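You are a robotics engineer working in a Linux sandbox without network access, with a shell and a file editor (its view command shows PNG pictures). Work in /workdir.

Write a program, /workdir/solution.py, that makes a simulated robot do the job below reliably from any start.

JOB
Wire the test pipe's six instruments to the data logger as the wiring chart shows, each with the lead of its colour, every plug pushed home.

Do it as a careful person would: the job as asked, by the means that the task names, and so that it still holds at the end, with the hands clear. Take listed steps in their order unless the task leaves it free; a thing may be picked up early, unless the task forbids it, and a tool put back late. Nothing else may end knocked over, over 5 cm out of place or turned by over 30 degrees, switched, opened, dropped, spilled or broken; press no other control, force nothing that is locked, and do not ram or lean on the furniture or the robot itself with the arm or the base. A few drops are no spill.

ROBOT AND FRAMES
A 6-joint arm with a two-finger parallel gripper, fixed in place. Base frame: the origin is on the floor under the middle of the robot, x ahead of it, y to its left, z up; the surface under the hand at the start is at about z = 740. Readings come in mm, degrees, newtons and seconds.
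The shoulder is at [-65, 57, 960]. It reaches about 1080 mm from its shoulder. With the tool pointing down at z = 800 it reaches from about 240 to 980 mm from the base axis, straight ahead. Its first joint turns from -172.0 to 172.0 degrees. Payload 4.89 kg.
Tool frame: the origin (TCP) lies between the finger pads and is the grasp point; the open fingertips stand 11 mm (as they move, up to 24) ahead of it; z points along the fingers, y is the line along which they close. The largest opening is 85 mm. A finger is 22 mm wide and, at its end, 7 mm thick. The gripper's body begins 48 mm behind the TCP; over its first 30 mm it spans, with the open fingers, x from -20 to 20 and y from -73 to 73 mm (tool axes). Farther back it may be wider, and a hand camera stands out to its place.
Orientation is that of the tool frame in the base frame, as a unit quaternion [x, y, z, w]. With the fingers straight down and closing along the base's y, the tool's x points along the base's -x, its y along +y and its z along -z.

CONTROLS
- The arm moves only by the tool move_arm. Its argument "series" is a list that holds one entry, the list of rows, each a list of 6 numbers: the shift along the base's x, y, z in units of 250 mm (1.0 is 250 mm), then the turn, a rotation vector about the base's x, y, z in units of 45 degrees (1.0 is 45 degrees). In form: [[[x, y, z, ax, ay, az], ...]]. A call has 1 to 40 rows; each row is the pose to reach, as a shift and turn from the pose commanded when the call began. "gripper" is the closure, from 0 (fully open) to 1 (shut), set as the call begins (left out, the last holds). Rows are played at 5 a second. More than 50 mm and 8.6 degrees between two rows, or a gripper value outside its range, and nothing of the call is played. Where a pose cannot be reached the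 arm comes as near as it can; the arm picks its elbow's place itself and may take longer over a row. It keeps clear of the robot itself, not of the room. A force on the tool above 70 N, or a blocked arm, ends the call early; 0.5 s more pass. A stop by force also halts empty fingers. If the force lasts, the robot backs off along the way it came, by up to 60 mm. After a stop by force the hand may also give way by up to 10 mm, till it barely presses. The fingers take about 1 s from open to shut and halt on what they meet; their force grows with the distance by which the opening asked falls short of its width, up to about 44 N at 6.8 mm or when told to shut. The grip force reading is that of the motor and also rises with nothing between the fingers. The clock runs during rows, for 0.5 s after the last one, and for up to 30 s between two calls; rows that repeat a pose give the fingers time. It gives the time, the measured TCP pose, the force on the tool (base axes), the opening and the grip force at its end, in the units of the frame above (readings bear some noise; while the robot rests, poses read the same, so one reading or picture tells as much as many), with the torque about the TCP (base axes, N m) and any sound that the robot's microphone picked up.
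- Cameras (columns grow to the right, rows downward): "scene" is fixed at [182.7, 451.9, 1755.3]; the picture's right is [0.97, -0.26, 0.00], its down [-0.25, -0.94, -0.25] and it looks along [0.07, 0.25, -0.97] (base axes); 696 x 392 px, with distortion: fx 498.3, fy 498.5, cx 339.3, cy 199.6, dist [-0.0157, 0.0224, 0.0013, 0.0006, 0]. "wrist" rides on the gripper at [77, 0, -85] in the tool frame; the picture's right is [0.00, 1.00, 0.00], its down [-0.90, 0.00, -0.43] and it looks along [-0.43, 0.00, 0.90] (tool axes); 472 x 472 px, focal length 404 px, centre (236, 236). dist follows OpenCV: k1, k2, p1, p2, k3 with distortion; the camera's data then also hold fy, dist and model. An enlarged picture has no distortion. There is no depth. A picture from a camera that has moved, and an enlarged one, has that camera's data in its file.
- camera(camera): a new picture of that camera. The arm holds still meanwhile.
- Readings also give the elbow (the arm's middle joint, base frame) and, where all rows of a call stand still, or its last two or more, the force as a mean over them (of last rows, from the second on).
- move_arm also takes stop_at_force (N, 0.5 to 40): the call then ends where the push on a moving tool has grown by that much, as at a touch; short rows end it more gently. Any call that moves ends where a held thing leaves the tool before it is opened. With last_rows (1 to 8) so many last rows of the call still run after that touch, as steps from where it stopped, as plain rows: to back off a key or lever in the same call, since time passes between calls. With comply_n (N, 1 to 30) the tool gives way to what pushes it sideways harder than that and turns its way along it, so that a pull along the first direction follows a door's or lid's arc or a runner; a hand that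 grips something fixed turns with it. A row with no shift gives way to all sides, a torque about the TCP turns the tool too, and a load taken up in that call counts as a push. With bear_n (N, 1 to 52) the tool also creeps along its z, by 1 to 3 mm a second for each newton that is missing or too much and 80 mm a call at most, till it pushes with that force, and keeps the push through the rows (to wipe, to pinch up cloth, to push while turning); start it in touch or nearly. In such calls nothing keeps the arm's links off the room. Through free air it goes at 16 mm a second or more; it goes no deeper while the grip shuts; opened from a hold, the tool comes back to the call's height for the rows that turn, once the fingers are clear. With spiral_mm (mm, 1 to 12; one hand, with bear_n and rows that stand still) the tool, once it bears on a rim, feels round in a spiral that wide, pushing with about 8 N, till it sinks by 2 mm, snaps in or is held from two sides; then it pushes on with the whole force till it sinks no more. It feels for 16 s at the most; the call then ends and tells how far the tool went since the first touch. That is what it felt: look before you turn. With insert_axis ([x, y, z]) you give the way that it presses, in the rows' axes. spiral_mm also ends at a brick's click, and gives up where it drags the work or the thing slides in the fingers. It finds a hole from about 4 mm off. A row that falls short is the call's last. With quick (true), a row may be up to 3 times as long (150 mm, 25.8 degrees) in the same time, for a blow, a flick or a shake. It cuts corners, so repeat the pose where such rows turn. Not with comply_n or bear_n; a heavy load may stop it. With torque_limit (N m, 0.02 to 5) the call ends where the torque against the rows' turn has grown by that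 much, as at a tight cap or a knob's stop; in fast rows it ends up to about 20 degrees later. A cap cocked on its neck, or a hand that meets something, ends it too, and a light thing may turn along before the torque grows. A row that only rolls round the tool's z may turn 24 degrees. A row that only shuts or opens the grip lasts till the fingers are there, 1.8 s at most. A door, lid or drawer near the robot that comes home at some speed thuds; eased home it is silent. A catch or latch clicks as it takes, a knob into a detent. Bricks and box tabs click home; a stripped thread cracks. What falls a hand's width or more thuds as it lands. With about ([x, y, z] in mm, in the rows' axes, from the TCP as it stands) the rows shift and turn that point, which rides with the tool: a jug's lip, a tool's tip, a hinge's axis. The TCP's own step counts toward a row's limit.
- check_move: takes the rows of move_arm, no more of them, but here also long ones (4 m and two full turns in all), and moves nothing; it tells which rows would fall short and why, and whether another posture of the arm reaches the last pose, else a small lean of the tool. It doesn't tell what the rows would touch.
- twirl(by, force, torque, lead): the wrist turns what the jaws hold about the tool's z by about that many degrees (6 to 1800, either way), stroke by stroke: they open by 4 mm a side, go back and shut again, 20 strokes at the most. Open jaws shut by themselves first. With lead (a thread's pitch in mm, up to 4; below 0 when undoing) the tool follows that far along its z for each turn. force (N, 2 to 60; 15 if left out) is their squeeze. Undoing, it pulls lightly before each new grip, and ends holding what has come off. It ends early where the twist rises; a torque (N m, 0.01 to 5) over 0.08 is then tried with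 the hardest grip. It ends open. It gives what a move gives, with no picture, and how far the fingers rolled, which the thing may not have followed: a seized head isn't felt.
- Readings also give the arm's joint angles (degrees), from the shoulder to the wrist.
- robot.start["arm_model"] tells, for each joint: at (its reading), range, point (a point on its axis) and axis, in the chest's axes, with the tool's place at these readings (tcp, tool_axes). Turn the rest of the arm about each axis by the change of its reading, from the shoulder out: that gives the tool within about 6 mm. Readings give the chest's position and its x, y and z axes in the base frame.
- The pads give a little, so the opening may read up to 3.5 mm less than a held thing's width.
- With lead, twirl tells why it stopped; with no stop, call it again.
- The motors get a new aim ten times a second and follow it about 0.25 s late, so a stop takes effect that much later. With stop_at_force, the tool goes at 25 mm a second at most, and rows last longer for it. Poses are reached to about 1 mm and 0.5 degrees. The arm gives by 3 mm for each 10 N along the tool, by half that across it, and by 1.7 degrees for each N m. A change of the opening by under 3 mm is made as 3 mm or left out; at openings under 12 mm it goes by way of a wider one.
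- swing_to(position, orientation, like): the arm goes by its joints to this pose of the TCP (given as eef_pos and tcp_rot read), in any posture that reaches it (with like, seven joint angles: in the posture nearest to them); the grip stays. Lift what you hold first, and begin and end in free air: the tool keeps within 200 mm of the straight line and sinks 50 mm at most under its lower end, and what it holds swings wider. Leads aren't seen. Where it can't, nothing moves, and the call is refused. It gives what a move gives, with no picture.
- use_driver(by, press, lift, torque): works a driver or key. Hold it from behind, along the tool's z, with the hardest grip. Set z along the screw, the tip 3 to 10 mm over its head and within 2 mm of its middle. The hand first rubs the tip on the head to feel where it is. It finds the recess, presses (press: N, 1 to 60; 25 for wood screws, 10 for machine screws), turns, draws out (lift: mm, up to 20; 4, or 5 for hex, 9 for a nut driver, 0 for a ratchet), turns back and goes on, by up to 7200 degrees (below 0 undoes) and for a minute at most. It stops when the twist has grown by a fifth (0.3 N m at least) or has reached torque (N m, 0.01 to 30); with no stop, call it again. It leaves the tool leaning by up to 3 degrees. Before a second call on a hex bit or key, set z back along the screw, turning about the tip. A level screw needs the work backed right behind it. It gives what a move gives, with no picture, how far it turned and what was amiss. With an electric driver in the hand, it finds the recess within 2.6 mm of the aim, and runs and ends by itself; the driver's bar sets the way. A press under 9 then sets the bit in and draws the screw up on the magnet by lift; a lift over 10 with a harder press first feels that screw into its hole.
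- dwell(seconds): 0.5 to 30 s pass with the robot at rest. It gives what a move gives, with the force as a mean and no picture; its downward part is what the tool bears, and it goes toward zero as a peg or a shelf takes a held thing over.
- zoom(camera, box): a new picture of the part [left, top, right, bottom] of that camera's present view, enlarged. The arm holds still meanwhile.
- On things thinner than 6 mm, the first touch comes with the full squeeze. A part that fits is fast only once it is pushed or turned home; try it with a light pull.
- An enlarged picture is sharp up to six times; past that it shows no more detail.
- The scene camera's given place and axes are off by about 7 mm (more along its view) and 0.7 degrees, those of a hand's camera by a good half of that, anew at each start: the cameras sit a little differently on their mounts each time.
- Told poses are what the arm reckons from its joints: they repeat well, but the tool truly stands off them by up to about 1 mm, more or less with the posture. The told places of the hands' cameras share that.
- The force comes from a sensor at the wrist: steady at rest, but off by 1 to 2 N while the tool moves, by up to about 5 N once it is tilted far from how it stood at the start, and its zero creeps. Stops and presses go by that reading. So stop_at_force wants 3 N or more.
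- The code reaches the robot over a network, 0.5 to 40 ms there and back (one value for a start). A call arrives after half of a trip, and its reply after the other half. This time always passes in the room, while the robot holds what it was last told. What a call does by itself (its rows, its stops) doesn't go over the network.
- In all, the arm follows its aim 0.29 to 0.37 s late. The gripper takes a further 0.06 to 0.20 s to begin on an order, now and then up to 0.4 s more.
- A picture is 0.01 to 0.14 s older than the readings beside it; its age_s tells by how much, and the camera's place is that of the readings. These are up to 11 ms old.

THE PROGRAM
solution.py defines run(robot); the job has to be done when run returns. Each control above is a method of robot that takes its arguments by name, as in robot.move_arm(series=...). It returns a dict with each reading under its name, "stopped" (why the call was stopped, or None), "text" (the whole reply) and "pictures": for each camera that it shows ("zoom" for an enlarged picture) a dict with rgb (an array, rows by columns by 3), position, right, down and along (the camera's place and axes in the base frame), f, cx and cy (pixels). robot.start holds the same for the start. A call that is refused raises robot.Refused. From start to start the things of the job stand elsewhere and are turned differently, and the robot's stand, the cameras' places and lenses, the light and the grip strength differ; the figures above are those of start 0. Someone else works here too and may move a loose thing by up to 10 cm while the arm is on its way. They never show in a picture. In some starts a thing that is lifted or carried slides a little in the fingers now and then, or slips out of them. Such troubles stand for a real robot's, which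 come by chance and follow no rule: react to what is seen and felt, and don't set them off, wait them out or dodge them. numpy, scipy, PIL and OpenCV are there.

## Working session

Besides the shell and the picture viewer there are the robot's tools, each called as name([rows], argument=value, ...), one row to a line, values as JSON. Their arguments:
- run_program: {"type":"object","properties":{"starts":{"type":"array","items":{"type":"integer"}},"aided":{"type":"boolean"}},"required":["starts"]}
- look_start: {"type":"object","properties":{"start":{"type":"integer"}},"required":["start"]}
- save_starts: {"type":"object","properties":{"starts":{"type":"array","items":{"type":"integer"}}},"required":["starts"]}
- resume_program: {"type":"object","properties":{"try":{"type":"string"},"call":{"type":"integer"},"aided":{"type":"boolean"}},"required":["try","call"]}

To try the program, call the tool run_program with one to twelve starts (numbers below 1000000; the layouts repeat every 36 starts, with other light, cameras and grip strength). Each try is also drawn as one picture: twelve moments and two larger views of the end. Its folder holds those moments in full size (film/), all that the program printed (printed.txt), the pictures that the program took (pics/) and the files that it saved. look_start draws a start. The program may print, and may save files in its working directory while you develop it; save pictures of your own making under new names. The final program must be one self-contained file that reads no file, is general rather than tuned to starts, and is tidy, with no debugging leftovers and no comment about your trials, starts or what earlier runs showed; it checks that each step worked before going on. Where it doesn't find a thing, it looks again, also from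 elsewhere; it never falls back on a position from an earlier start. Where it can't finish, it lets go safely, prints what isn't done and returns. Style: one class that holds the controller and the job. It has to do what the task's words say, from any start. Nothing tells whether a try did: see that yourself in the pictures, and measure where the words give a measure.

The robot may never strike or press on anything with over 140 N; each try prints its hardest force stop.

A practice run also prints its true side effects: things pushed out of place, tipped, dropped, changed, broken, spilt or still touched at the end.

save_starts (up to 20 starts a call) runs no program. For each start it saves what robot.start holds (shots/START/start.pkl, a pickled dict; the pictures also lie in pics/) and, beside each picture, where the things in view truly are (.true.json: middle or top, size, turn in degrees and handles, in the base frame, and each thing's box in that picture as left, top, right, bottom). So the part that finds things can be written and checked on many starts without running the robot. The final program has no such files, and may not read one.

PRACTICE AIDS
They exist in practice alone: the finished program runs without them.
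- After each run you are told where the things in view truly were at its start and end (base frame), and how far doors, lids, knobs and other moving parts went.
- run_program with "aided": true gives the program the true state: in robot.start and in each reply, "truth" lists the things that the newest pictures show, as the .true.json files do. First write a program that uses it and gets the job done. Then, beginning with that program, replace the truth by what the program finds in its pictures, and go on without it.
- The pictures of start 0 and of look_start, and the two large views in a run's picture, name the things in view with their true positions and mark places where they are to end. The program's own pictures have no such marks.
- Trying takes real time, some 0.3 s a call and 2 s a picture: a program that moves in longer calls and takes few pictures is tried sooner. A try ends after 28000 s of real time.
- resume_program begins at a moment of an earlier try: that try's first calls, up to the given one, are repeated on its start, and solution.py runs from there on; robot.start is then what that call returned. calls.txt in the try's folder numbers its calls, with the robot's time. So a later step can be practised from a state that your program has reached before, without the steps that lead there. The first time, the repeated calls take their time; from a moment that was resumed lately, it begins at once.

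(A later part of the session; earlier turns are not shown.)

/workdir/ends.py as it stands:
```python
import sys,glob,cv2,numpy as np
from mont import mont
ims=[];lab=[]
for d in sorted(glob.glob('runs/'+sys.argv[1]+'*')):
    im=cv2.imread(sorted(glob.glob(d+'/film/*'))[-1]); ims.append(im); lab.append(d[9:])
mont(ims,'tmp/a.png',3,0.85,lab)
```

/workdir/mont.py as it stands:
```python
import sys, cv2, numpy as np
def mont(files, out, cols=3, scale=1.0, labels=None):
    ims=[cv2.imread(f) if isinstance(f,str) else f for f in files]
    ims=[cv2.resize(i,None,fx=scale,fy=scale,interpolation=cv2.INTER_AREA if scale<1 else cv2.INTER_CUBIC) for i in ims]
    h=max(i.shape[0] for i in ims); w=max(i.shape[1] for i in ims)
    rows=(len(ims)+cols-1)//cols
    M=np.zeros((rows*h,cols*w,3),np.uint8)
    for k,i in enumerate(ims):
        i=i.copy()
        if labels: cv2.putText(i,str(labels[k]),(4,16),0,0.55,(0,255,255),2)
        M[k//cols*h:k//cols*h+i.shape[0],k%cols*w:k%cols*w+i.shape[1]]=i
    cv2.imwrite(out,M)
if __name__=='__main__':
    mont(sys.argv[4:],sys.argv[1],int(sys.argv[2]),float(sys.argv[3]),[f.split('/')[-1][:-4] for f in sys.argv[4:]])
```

run_program(starts=[236,237,238,239,240,241,242,243,244,245,246,247])

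```text
start 236: the program ran to its end; ended at 1060 s after 661 calls; force stops 0; side effects: none; picture: runs/047_start236/film.png
truly, at the start (base frame, mm): red lead middle [74.0, 821.0, 743.0]; red plug middle [111.0, 925.0, 746.0], turned -36.0 degrees; red plug middle [163.0, 887.0, 746.0], turned -36.0 degrees; yellow lead middle [183.0, 601.0, 744.0]; yellow plug middle [217.0, 710.0, 746.0], turned -31.0 degrees; yellow plug middle [265.0, 675.0, 747.0], turned -29.0 degrees; blue lead middle [64.0, 751.0, 744.0]; blue plug middle [155.0, 817.0, 747.0], turned -72.0 degrees; blue plug middle [177.0, 756.0, 746.0], turned -70.0 degrees; green lead middle [490.0, 359.0, 743.0]; green plug middle [502.0, 471.0, 746.0], turned -22.0 degrees; green plug middle [561.0, 447.0, 746.0], turned -22.0 degrees; orange lead middle [254.0, 581.0, 744.0]; orange plug middle [340.0, 650.0, 746.0], turned -67.0 degrees; orange plug middle [364.0, 592.0, 746.0], turned -68.0 degrees; white lead middle [325.0, 488.0, 743.0]
truly, at the end (base frame, mm): red lead middle [153.0, 809.0, 761.0]; red plug middle [156.0, 948.0, 788.0], turned -45.0 degrees; red plug middle [287.0, 796.0, 776.0], turned -45.0 degrees; yellow lead middle [186.0, 772.0, 763.0]; yellow plug middle [200.0, 907.0, 789.0], turned -45.0 degrees; yellow plug middle [317.0, 769.0, 776.0], turned -45.0 degrees; blue lead middle [238.0, 724.0, 765.0]; blue plug middle [242.0, 865.0, 789.0], turned -45.0 degrees; blue plug middle [373.0, 713.0, 776.0], turned -45.0 degrees; green lead middle [356.0, 606.0, 763.0]; green plug middle [345.0, 741.0, 776.0], turned -45.0 degrees; green plug middle [497.0, 610.0, 789.0], turned -45.0 degrees; orange lead middle [406.0, 553.0, 762.0]; orange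 plug middle [400.0, 683.0, 776.0], turned -44.0 degrees; orange plug middle [538.0, 566.0, 789.0], turned -45.0 degrees; white lead middle [440.0, 521.0, 767.0]
all six instruments are wired

start 237: the program ran to its end; ended at 1112 s after 697 calls; force stops 0; side effects: none; picture: runs/047_start237/film.png
truly, at the start (base frame, mm): red lead middle [25.0, 766.0, 743.0]; red plug middle [84.0, 861.0, 746.0], turned -49.0 degrees; red plug middle [126.0, 813.0, 746.0], turned -49.0 degrees; yellow lead middle [212.0, 664.0, 749.0]; yellow plug middle [298.0, 733.0, 746.0], turned -67.0 degrees; yellow plug middle [323.0, 674.0, 746.0], turned -67.0 degrees; blue lead middle [174.0, 607.0, 743.0]; blue plug middle [157.0, 718.0, 746.0], turned -8.0 degrees; blue plug middle [220.0, 709.0, 746.0], turned -8.0 degrees; green lead middle [485.0, 365.0, 743.0]; green plug middle [534.0, 466.0, 746.0], turned -43.0 degrees; green plug middle [581.0, 422.0, 746.0], turned -43.0 degrees; orange lead middle [326.0, 513.0, 743.0]; orange plug middle [360.0, 619.0, 746.0], turned -33.0 degrees; orange plug middle [412.0, 583.0, 746.0], turned -39.0 degrees; white lead middle [392.0, 413.0, 743.0]
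truly, at the end (base frame, mm): red lead middle [188.0, 774.0, 763.0]; red plug middle [191.0, 913.0, 789.0], turned -45.0 degrees; red plug middle [322.0, 761.0, 776.0], turned -45.0 degrees; yellow lead middle [221.0, 738.0, 766.0]; yellow plug middle [235.0, 872.0, 789.0], turned -45.0 degrees; yellow plug middle [352.0, 734.0, 776.0], turned -45.0 degrees; blue lead middle [274.0, 688.0, 765.0]; blue plug middle [277.0, 829.0, 789.0], turned -45.0 degrees; blue plug middle [408.0, 677.0, 776.0], turned -45.0 degrees; green lead middle [392.0, 570.0, 764.0]; green plug middle [380.0, 705.0, 776.0], turned -45.0 degrees; green plug middle [532.0, 575.0, 789.0], turned -45.0 degrees; orange lead middle [438.0, 521.0, 762.0]; orange plug middle [435.0, 647.0, 776.0], turned -45.0 degrees; orange plug middle [573.0, 531.0, 789.0], turned -45.0 degrees; white lead middle [476.0, 486.0, 765.0]
all six instruments are wired

start 238: the program ran to its end; ended at 1048 s after 661 calls; force stops 0; side effects: none; picture: runs/047_start238/film.png
truly, at the start (base frame, mm): red lead middle [80.0, 849.0, 743.0]; red plug middle [178.0, 902.0, 746.0], turned -79.0 degrees; red plug middle [190.0, 839.0, 746.0], turned -79.0 degrees; yellow lead middle [240.0, 548.0, 743.0]; yellow plug middle [314.0, 634.0, 746.0], turned -57.0 degrees; yellow plug middle [349.0, 580.0, 746.0], turned -57.0 degrees; blue lead middle [119.0, 647.0, 743.0]; blue plug middle [199.0, 726.0, 746.0], turned -63.0 degrees; blue plug middle [229.0, 669.0, 746.0], turned -63.0 degrees; green lead middle [558.0, 350.0, 743.0]; green plug middle [601.0, 454.0, 746.0], turned -39.0 degrees; green plug middle [651.0, 414.0, 746.0], turned -39.0 degrees; orange lead middle [333.0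, 558.0, 744.0]; orange plug middle [409.0, 638.0, 746.0], turned -60.0 degrees; orange plug middle [441.0, 583.0, 746.0], turned -60.0 degrees; white lead middle [450.0, 387.0, 743.0]
truly, at the end (base frame, mm): red lead middle [224.0, 739.0, 762.0]; red plug middle [227.0, 877.0, 789.0], turned -45.0 degrees; red plug middle [357.0, 725.0, 776.0], turned -45.0 degrees; yellow lead middle [257.0, 702.0, 763.0]; yellow plug middle [271.0, 836.0, 789.0], turned -45.0 degrees; yellow plug middle [387.0, 699.0, 776.0], turned -45.0 degrees; blue lead middle [309.0, 654.0, 764.0]; blue plug middle [313.0, 794.0, 789.0], turned -45.0 degrees; blue plug middle [444.0, 642.0, 776.0], turned -45.0 degrees; green lead middle [426.0, 535.0, 766.0]; green plug middle [415.0, 670.0, 776.0], turned -45.0 degrees; green plug middle [567.0, 539.0, 789.0], turned -45.0 degrees; orange lead middle [475.0, 483.0, 762.0]; orange plug middle [471.0, 612.0, 776.0], turned -45.0 degrees; orange plug middle [609.0, 496.0, 789.0], turned -45.0 degrees; white lead middle [512.0, 450.0, 765.0]
setback: the orange plug sits badly in the fingers
all six instruments are wired

start 239: the program ran to its end; ended at 1010 s after 642 calls; force stops 0; side effects: none; picture: runs/047_start239/film.png
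truly, at the start (base frame, mm): red lead middle [76.0, 845.0, 743.0]; red plug middle [61.0, 955.0, 746.0], turned -9.0 degrees; red plug middle [124.0, 945.0, 746.0], turned -9.0 degrees; yellow lead middle [199.0, 644.0, 743.0]; yellow plug middle [264.0, 736.0, 746.0], turned -52.0 degrees; yellow plug middle [304.0, 686.0, 746.0], turned -51.0 degrees; blue lead middle [140.0, 592.0, 744.0]; blue plug middle [167.0, 701.0, 746.0], turned -32.0 degrees; blue plug middle [221.0, 671.0, 747.0], turned -31.0 degrees; green lead middle [452.0, 341.0, 743.0]; green plug middle [504.0, 441.0, 746.0], turned -44.0 degrees; green plug middle [550.0, 396.0, 746.0], turned -44.0 degrees; orange lead middle [289.0, 592.0, 743.0]; orange plug middle [366.0, 672.0, 746.0], turned -60.0 degrees; orange plug middle [397.0, 616.0, 746.0], turned -60.0 degrees; white lead middle [379.0, 530.0, 743.0]
truly, at the end (base frame, mm): red lead middle [153.0, 810.0, 762.0]; red plug middle [156.0, 948.0, 789.0], turned -45.0 degrees; red plug middle [287.0, 796.0, 776.0], turned -45.0 degrees; yellow lead middle [186.0, 772.0, 763.0]; yellow plug middle [200.0, 907.0, 789.0], turned -45.0 degrees; yellow plug middle [317.0, 769.0, 776.0], turned -45.0 degrees; blue lead middle [238.0, 725.0, 763.0]; blue plug middle [242.0, 865.0, 789.0], turned -45.0 degrees; blue plug middle [373.0, 713.0, 776.0], turned -45.0 degrees; green lead middle [357.0, 606.0, 763.0]; green plug middle [345.0, 741.0, 776.0], turned -45.0 degrees; green plug middle [497.0, 610.0, 789.0], turned -45.0 degrees; orange lead middle [404.0, 554.0, 762.0]; orange plug middle [400.0, 683.0, 776.0], turned -45.0 degrees; orange plug middle [538.0, 566.0, 789.0], turned -46.0 degrees; white lead middle [442.0, 521.0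, 762.0]
all six instruments are wired

start 240: the program ran to its end; ended at 1000 s after 616 calls; force stops 0; side effects: none; picture: runs/047_start240/film.png
truly, at the start (base frame, mm): red lead middle [11.0, 757.0, 743.0]; red plug middle [88.0, 838.0, 746.0], turned -60.0 degrees; red plug middle [119.0, 783.0, 746.0], turned -60.0 degrees; yellow lead middle [222.0, 660.0, 743.0]; yellow plug middle [293.0, 749.0, 746.0], turned -55.0 degrees; yellow plug middle [330.0, 696.0, 746.0], turned -55.0 degrees; blue lead middle [95.0, 707.0, 743.0]; blue plug middle [181.0, 780.0, 746.0], turned -66.0 degrees; blue plug middle [207.0, 721.0, 746.0], turned -66.0 degrees; green lead middle [424.0, 281.0, 743.0]; green plug middle [441.0, 393.0, 746.0], turned -25.0 degrees; green plug middle [499.0, 365.0, 746.0], turned -25.0 degrees; orange lead middle [313.0, 533.0, 743.0]; orange plug middle [376.0, 624.0, 746.0], turned -51.0 degrees; orange plug middle [416.0, 574.0, 746.0], turned -51.0 degrees; white lead middle [429.0, 484.0, 743.0]
truly, at the end (base frame, mm): red lead middle [188.0, 773.0, 767.0]; red plug middle [191.0, 913.0, 789.0], turned -45.0 degrees; red plug middle [322.0, 761.0, 776.0], turned -45.0 degrees; yellow lead middle [222.0, 737.0, 762.0]; yellow plug middle [235.0, 872.0, 789.0], turned -45.0 degrees; yellow plug middle [352.0, 734.0, 776.0], turned -45.0 degrees; blue lead middle [273.0, 689.0, 764.0]; blue plug middle [278.0, 829.0, 789.0], turned -45.0 degrees; blue plug middle [408.0, 677.0, 776.0], turned -45.0 degrees; green lead middle [392.0, 571.0, 761.0]; green plug middle [380.0, 705.0, 776.0], turned -45.0 degrees; green plug middle [532.0, 574.0, 789.0], turned -45.0 degrees; orange lead middle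 [440.0, 518.0, 764.0]; orange plug middle [435.0, 647.0, 776.0], turned -45.0 degrees; orange plug middle [573.0, 531.0, 789.0], turned -45.0 degrees; white lead middle [476.0, 486.0, 763.0]
all six instruments are wired

start 241: the program ran to its end; ended at 1041 s after 661 calls; force stops 0; side effects: none; picture: runs/047_start241/film.png
truly, at the start (base frame, mm): red lead middle [596.0, 555.0, 743.0]; red plug middle [699.0, 598.0, 746.0], turned -84.0 degrees; red plug middle [705.0, 534.0, 746.0], turned -84.0 degrees; yellow lead middle [517.0, 299.0, 743.0]; yellow plug middle [624.0, 336.0, 746.0], turned -87.0 degrees; yellow plug middle [627.0, 272.0, 746.0], turned -87.0 degrees; blue lead middle [549.0, 408.0, 743.0]; blue plug middle [655.0, 445.0, 746.0], turned -88.0 degrees; blue plug middle [658.0, 381.0, 746.0], turned -88.0 degrees; green lead middle [605.0, -100.0, 743.0]; green plug middle [680.0, -16.0, 746.0], turned -58.0 degrees; green plug middle [714.0, -71.0, 746.0], turned -58.0 degrees; orange lead middle [500.0, 182.0, 743.0]; orange plug middle [603.0, 230.0, 746.0], turned -79.0 degrees; orange plug middle [605.0, 171.0, 746.0], turned -79.0 degrees; white lead middle [469.0, 65.0, 762.0]
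truly, at the end (base frame, mm): red lead middle [631.0, 464.0, 762.0]; red plug middle [731.0, 560.0, 789.0], turned -90.0 degrees; red plug middle [716.0, 360.0, 776.0], turned -90.0 degrees; yellow lead middle [628.0, 415.0, 762.0]; yellow plug middle [733.0, 500.0, 789.0], turned -90.0 degrees; yellow plug middle [718.0, 320.0, 775.0], turned -90.0 degrees; blue lead middle [630.0, 343.0, 766.0]; blue plug middle [733.0, 440.0, 789.0], turned -90.0 degrees; blue plug middle [718.0, 240.0, 776.0], turned -90.0 degrees; green lead middle [630.0, 177.0, 764.0]; green plug middle [718.0, 280.0, 776.0], turned -90.0 degrees; green plug middle [733.0, 80.0, 789.0], turned -90.0 degrees; orange lead middle [628.0, 105.0, 763.0]; orange plug middle [716.0, 200.0, 776.0], turned -90.0 degrees; orange plug middle [731.0, 20.0, 789.0], turned -90.0 degrees; white lead middle [631.0, 55.0, 763.0]
setback: the white cord is not where it was seen
setback: the fingers met something on the way down
setback: the fingers met something on the way down
all six instruments are wired

start 242: the program ran to its end; ended at 1127 s after 714 calls; force stops 0; side effects: none; picture: runs/047_start242/film.png
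truly, at the start (base frame, mm): red lead middle [53.0, 688.0, 743.0]; red plug middle [127.0, 772.0, 746.0], turned -58.0 degrees; red plug middle [161.0, 717.0, 746.0], turned -58.0 degrees; yellow lead middle [217.0, 575.0, 744.0]; yellow plug middle [315.0, 634.0, 747.0], turned -74.0 degrees; yellow plug middle [330.0, 572.0, 746.0], turned -76.0 degrees; blue lead middle [203.0, 617.0, 744.0]; blue plug middle [226.0, 719.0, 746.0], turned -36.0 degrees; blue plug middle [291.0, 699.0, 746.0], turned -33.0 degrees; green lead middle [486.0, 336.0, 743.0]; green plug middle [570.0, 412.0, 746.0], turned -59.0 degrees; green plug middle [597.0, 355.0, 746.0], turned -66.0 degrees; orange lead middle [372.0, 460.0, 743.0]; orange plug middle [406.0, 565.0, 746.0], turned -35.0 degrees; orange plug middle [459.0, 529.0, 746.0], turned -35.0 degrees; white lead middle [381.0, 360.0, 743.0]
truly, at the end (base frame, mm): red lead middle [224.0, 738.0, 763.0]; red plug middle [227.0, 877.0, 789.0], turned -45.0 degrees; red plug middle [357.0, 725.0, 776.0], turned -45.0 degrees; yellow lead middle [257.0, 701.0, 764.0]; yellow plug middle [271.0, 836.0, 789.0], turned -45.0 degrees; yellow plug middle [387.0, 699.0, 776.0], turned -45.0 degrees; blue lead middle [309.0, 654.0, 762.0]; blue plug middle [313.0, 794.0, 789.0], turned -45.0 degrees; blue plug middle [444.0, 642.0, 776.0], turned -45.0 degrees; green lead middle [427.0, 535.0, 763.0]; green plug middle [415.0, 670.0, 776.0], turned -45.0 degrees; green plug middle [568.0, 539.0, 789.0], turned -45.0 degrees; orange lead middle [475.0, 483.0, 762.0]; orange plug middle [471.0, 612.0, 775.0], turned -45.0 degrees; orange plug middle [609.0, 496.0, 789.0], turned -45.0 degrees; white lead middle [517.0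, 448.0, 762.0]
all six instruments are wired

start 243: the program ran to its end; ended at 1052 s after 660 calls; force stops 0; side effects: none; picture: runs/047_start243/film.png
truly, at the start (base frame, mm): red lead middle [425.0, 526.0, 743.0]; red plug middle [536.0, 518.0, 746.0], turned -111.0 degrees; red plug middle [513.0, 458.0, 746.0], turned -111.0 degrees; yellow lead middle [492.0, 223.0, 744.0]; yellow plug middle [605.0, 224.0, 746.0], turned -106.0 degrees; yellow plug middle [587.0, 162.0, 746.0], turned -107.0 degrees; blue lead middle [466.0, 293.0, 744.0]; blue plug middle [570.0, 341.0, 746.0], turned -78.0 degrees; blue plug middle [574.0, 282.0, 746.0], turned -79.0 degrees; green lead middle [570.0, -103.0, 744.0]; green plug middle [684.0, -98.0, 747.0], turned -105.0 degrees; green plug middle [667.0, -160.0, 746.0], turned -105.0 degrees; orange lead middle [581.0, 234.0, 744.0]; orange plug middle [687.0, 263.0, 746.0], turned -92.0 degrees; orange plug middle [687.0, 199.0, 746.0], turned -92.0 degrees; white lead middle [566.0, -58.0, 744.0]
truly, at the end (base frame, mm): red lead middle [631.0, 414.0, 763.0]; red plug middle [731.0, 510.0, 789.0], turned -90.0 degrees; red plug middle [716.0, 310.0, 776.0], turned -90.0 degrees; yellow lead middle [627.0, 364.0, 764.0]; yellow plug middle [733.0, 450.0, 789.0], turned -90.0 degrees; yellow plug middle [718.0, 270.0, 776.0], turned -90.0 degrees; blue lead middle [631.0, 295.0, 762.0]; blue plug middle [733.0, 390.0, 789.0], turned -90.0 degrees; blue plug middle [718.0, 190.0, 776.0], turned -90.0 degrees; green lead middle [630.0, 127.0, 766.0]; green plug middle [718.0, 230.0, 776.0], turned -90.0 degrees; green plug middle [733.0, 30.0, 789.0], turned -90.0 degrees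; orange lead middle [628.0, 56.0, 762.0]; orange plug middle [715.0, 150.0, 777.0], turned -90.0 degrees; orange plug middle [731.0, -30.0, 789.0], turned -90.0 degrees; white lead middle [630.0, 7.0, 765.0]
all six instruments are wired

start 244: the program ran to its end; ended at 1050 s after 657 calls; force stops 0; side effects: none; picture: runs/047_start244/film.png
truly, at the start (base frame, mm): red lead middle [164.0, 800.0, 743.0]; red plug middle [235.0, 885.0, 746.0], turned -57.0 degrees; red plug middle [270.0, 832.0, 746.0], turned -57.0 degrees; yellow lead middle [367.0, 577.0, 743.0]; yellow plug middle [377.0, 690.0, 746.0], turned -22.0 degrees; yellow plug middle [437.0, 666.0, 746.0], turned -22.0 degrees; blue lead middle [220.0, 666.0, 743.0]; blue plug middle [290.0, 754.0, 746.0], turned -55.0 degrees; blue plug middle [327.0, 701.0, 746.0], turned -55.0 degrees; green lead middle [609.0, 332.0, 743.0]; green plug middle [659.0, 433.0, 746.0], turned -43.0 degrees; green plug middle [706.0, 389.0, 746.0], turned -43.0 degrees; orange lead middle [405.0, 451.0, 743.0]; orange plug middle [426.0, 560.0, 746.0], turned -28.0 degrees; orange plug middle [483.0, 530.0, 746.0], turned -28.0 degrees; white lead middle [477.0, 367.0, 743.0]
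truly, at the end (base frame, mm): red lead middle [294.0, 739.0, 763.0]; red plug middle [297.0, 877.0, 790.0], turned -45.0 degrees; red plug middle [428.0, 725.0, 776.0], turned -45.0 degrees; yellow lead middle [328.0, 701.0, 762.0]; yellow plug middle [342.0, 836.0, 789.0], turned -45.0 degrees; yellow plug middle [458.0, 699.0, 776.0], turned -45.0 degrees; blue lead middle [380.0, 654.0, 763.0]; blue plug middle [384.0, 794.0, 789.0], turned -45.0 degrees; blue plug middle [515.0, 642.0, 776.0], turned -45.0 degrees; green lead middle [497.0, 535.0, 766.0]; green plug middle [486.0, 670.0, 776.0], turned -45.0 degrees; green plug middle [638.0, 539.0, 789.0], turned -45.0 degrees; orange lead middle [545.0, 485.0, 762.0]; orange plug middle [541.0, 612.0, 776.0], turned -45.0 degrees; orange plug middle [679.0, 496.0, 789.0], turned -45.0 degrees; white lead middle [582.0, 450.0, 765.0]
all six instruments are wired

start 245: the program ran to its end; ended at 1009 s after 634 calls; force stops 0; side effects: none; picture: runs/047_start245/film.png
truly, at the start (base frame, mm): red lead middle [34.0, 715.0, 743.0]; red plug middle [55.0, 824.0, 746.0], turned -28.0 degrees; red plug middle [112.0, 794.0, 746.0], turned -28.0 degrees; yellow lead middle [231.0, 633.0, 745.0]; yellow plug middle [276.0, 736.0, 746.0], turned -44.0 degrees; yellow plug middle [323.0, 692.0, 746.0], turned -44.0 degrees; blue lead middle [161.0, 645.0, 743.0]; blue plug middle [147.0, 757.0, 746.0], turned -10.0 degrees; blue plug middle [210.0, 746.0, 746.0], turned -10.0 degrees; green lead middle [448.0, 351.0, 743.0]; green plug middle [535.0, 423.0, 746.0], turned -67.0 degrees; green plug middle [560.0, 364.0, 746.0], turned -67.0 degrees; orange lead middle [248.0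, 527.0, 743.0]; orange plug middle [271.0, 635.0, 746.0], turned -29.0 degrees; orange plug middle [327.0, 604.0, 746.0], turned -29.0 degrees; white lead middle [431.0, 458.0, 743.0]
truly, at the end (base frame, mm): red lead middle [189.0, 774.0, 762.0]; red plug middle [191.0, 913.0, 789.0], turned -45.0 degrees; red plug middle [322.0, 761.0, 776.0], turned -45.0 degrees; yellow lead middle [225.0, 734.0, 764.0]; yellow plug middle [235.0, 872.0, 789.0], turned -45.0 degrees; yellow plug middle [352.0, 734.0, 776.0], turned -45.0 degrees; blue lead middle [274.0, 688.0, 766.0]; blue plug middle [277.0, 829.0, 789.0], turned -45.0 degrees; blue plug middle [408.0, 677.0, 776.0], turned -45.0 degrees; green lead middle [392.0, 570.0, 763.0]; green plug middle [380.0, 705.0, 776.0], turned -45.0 degrees; green plug middle [532.0, 574.0, 789.0], turned -45.0 degrees; orange lead middle [440.0, 519.0, 762.0]; orange plug middle [435.0, 648.0, 776.0], turned -45.0 degrees; orange plug middle [573.0, 531.0, 789.0], turned -45.0 degrees; white lead middle [477.0, 486.0, 762.0]
all six instruments are wired

start 246: the program ran to its end; ended at 1116 s after 703 calls; force stops 0; side effects: none; picture: runs/047_start246/film.png
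truly, at the start (base frame, mm): red lead middle [111.0, 741.0, 744.0]; red plug middle [121.0, 847.0, 746.0], turned -20.0 degrees; red plug middle [180.0, 832.0, 746.0], turned -26.0 degrees; yellow lead middle [278.0, 646.0, 743.0]; yellow plug middle [360.0, 724.0, 746.0], turned -63.0 degrees; yellow plug middle [389.0, 666.0, 746.0], turned -63.0 degrees; blue lead middle [172.0, 695.0, 743.0]; blue plug middle [249.0, 777.0, 746.0], turned -59.0 degrees; blue plug middle [281.0, 721.0, 746.0], turned -60.0 degrees; green lead middle [614.0, 332.0, 743.0]; green plug middle [622.0, 444.0, 746.0], turned -21.0 degrees; green plug middle [682.0, 422.0, 746.0], turned -21.0 degrees; orange lead middle [367.0, 477.0, 744.0]; orange plug middle [408.0, 581.0, 746.0], turned -35.0 degrees; orange plug middle [454.0, 543.0, 747.0], turned -36.0 degrees; white lead middle [395.0, 451.0, 744.0]
truly, at the end (base frame, mm): red lead middle [259.0, 775.0, 764.0]; red plug middle [262.0, 912.0, 790.0], turned -45.0 degrees; red plug middle [393.0, 761.0, 776.0], turned -45.0 degrees; yellow lead middle [292.0, 736.0, 764.0]; yellow plug middle [306.0, 872.0, 789.0], turned -45.0 degrees; yellow plug middle [423.0, 734.0, 776.0], turned -45.0 degrees; blue lead middle [345.0, 689.0, 762.0]; blue plug middle [348.0, 829.0, 789.0], turned -45.0 degrees; blue plug middle [479.0, 677.0, 776.0], turned -45.0 degrees; green lead middle [462.0, 571.0, 762.0]; green plug middle [451.0, 705.0, 776.0], turned -45.0 degrees; green plug middle [603.0, 575.0, 789.0], turned -45.0 degrees; orange lead middle [507.0, 524.0, 762.0]; orange plug middle [506.0, 647.0, 776.0], turned -45.0 degrees; orange plug middle [643.0, 531.0, 789.0], turned -47.0 degrees; white lead middle [551.0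, 485.0, 765.0]
all six instruments are wired

start 247: the program ran to its end; ended at 1079 s after 694 calls; force stops 0; side effects: none; picture: runs/047_start247/film.png
truly, at the start (base frame, mm): red lead middle [584.0, 696.0, 743.0]; red plug middle [696.0, 697.0, 746.0], turned -106.0 degrees; red plug middle [678.0, 636.0, 746.0], turned -106.0 degrees; yellow lead middle [568.0, 434.0, 743.0]; yellow plug middle [680.0, 420.0, 746.0], turned -114.0 degrees; yellow plug middle [654.0, 362.0, 746.0], turned -114.0 degrees; blue lead middle [461.0, 447.0, 743.0]; blue plug middle [563.0, 496.0, 746.0], turned -81.0 degrees; blue plug middle [572.0, 433.0, 747.0], turned -81.0 degrees; green lead middle [577.0, 22.0, 743.0]; green plug middle [689.0, 31.0, 746.0], turned -102.0 degrees; green plug middle [676.0, -31.0, 746.0], turned -102.0 degrees; orange lead middle [545.0, 248.0, 743.0]; orange plug middle [640.0, 304.0, 746.0], turned -76.0 degrees; orange plug middle [656.0, 242.0, 746.0], turned -76.0 degrees; white lead middle [575.0, 104.0, 743.0]
truly, at the end (base frame, mm): red lead middle [630.0, 515.0, 765.0]; red plug middle [730.0, 610.0, 789.0], turned -90.0 degrees; red plug middle [716.0, 410.0, 776.0], turned -90.0 degrees; yellow lead middle [627.0, 463.0, 762.0]; yellow plug middle [733.0, 550.0, 789.0], turned -89.0 degrees; yellow plug middle [718.0, 370.0, 776.0], turned -90.0 degrees; blue lead middle [630.0, 394.0, 766.0]; blue plug middle [732.0, 490.0, 789.0], turned -90.0 degrees; blue plug middle [717.0, 291.0, 776.0], turned -90.0 degrees; green lead middle [632.0, 232.0, 763.0]; green plug middle [717.0, 330.0, 776.0], turned -90.0 degrees; green plug middle [732.0, 130.0, 789.0], turned -90.0 degrees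; orange lead middle [628.0, 156.0, 762.0]; orange plug middle [716.0, 250.0, 776.0], turned -90.0 degrees; orange plug middle [731.0, 70.0, 789.0], turned -90.0 degrees; white lead middle [630.0, 107.0, 766.0]
setback: the yellow cord is not where it was seen
setback: the yellow cord is not where it was seen
setback: the yellow cord is not where it was seen
all six instruments are wired
```

```bash
cd /workdir && md5sum solution.py old/final_v8.py && ls runs | tail -14 && python ends.py 047_
```

```text
6f9bade81867454fb81c5a45af6a3d9a  solution.py
6f9bade81867454fb81c5a45af6a3d9a  old/final_v8.py
046_start1042
046_start1043
047_start236
047_start237
047_start238
047_start239
047_start240
047_start241
047_start242
047_start243
047_start244
047_start245
047_start246
047_start247
```

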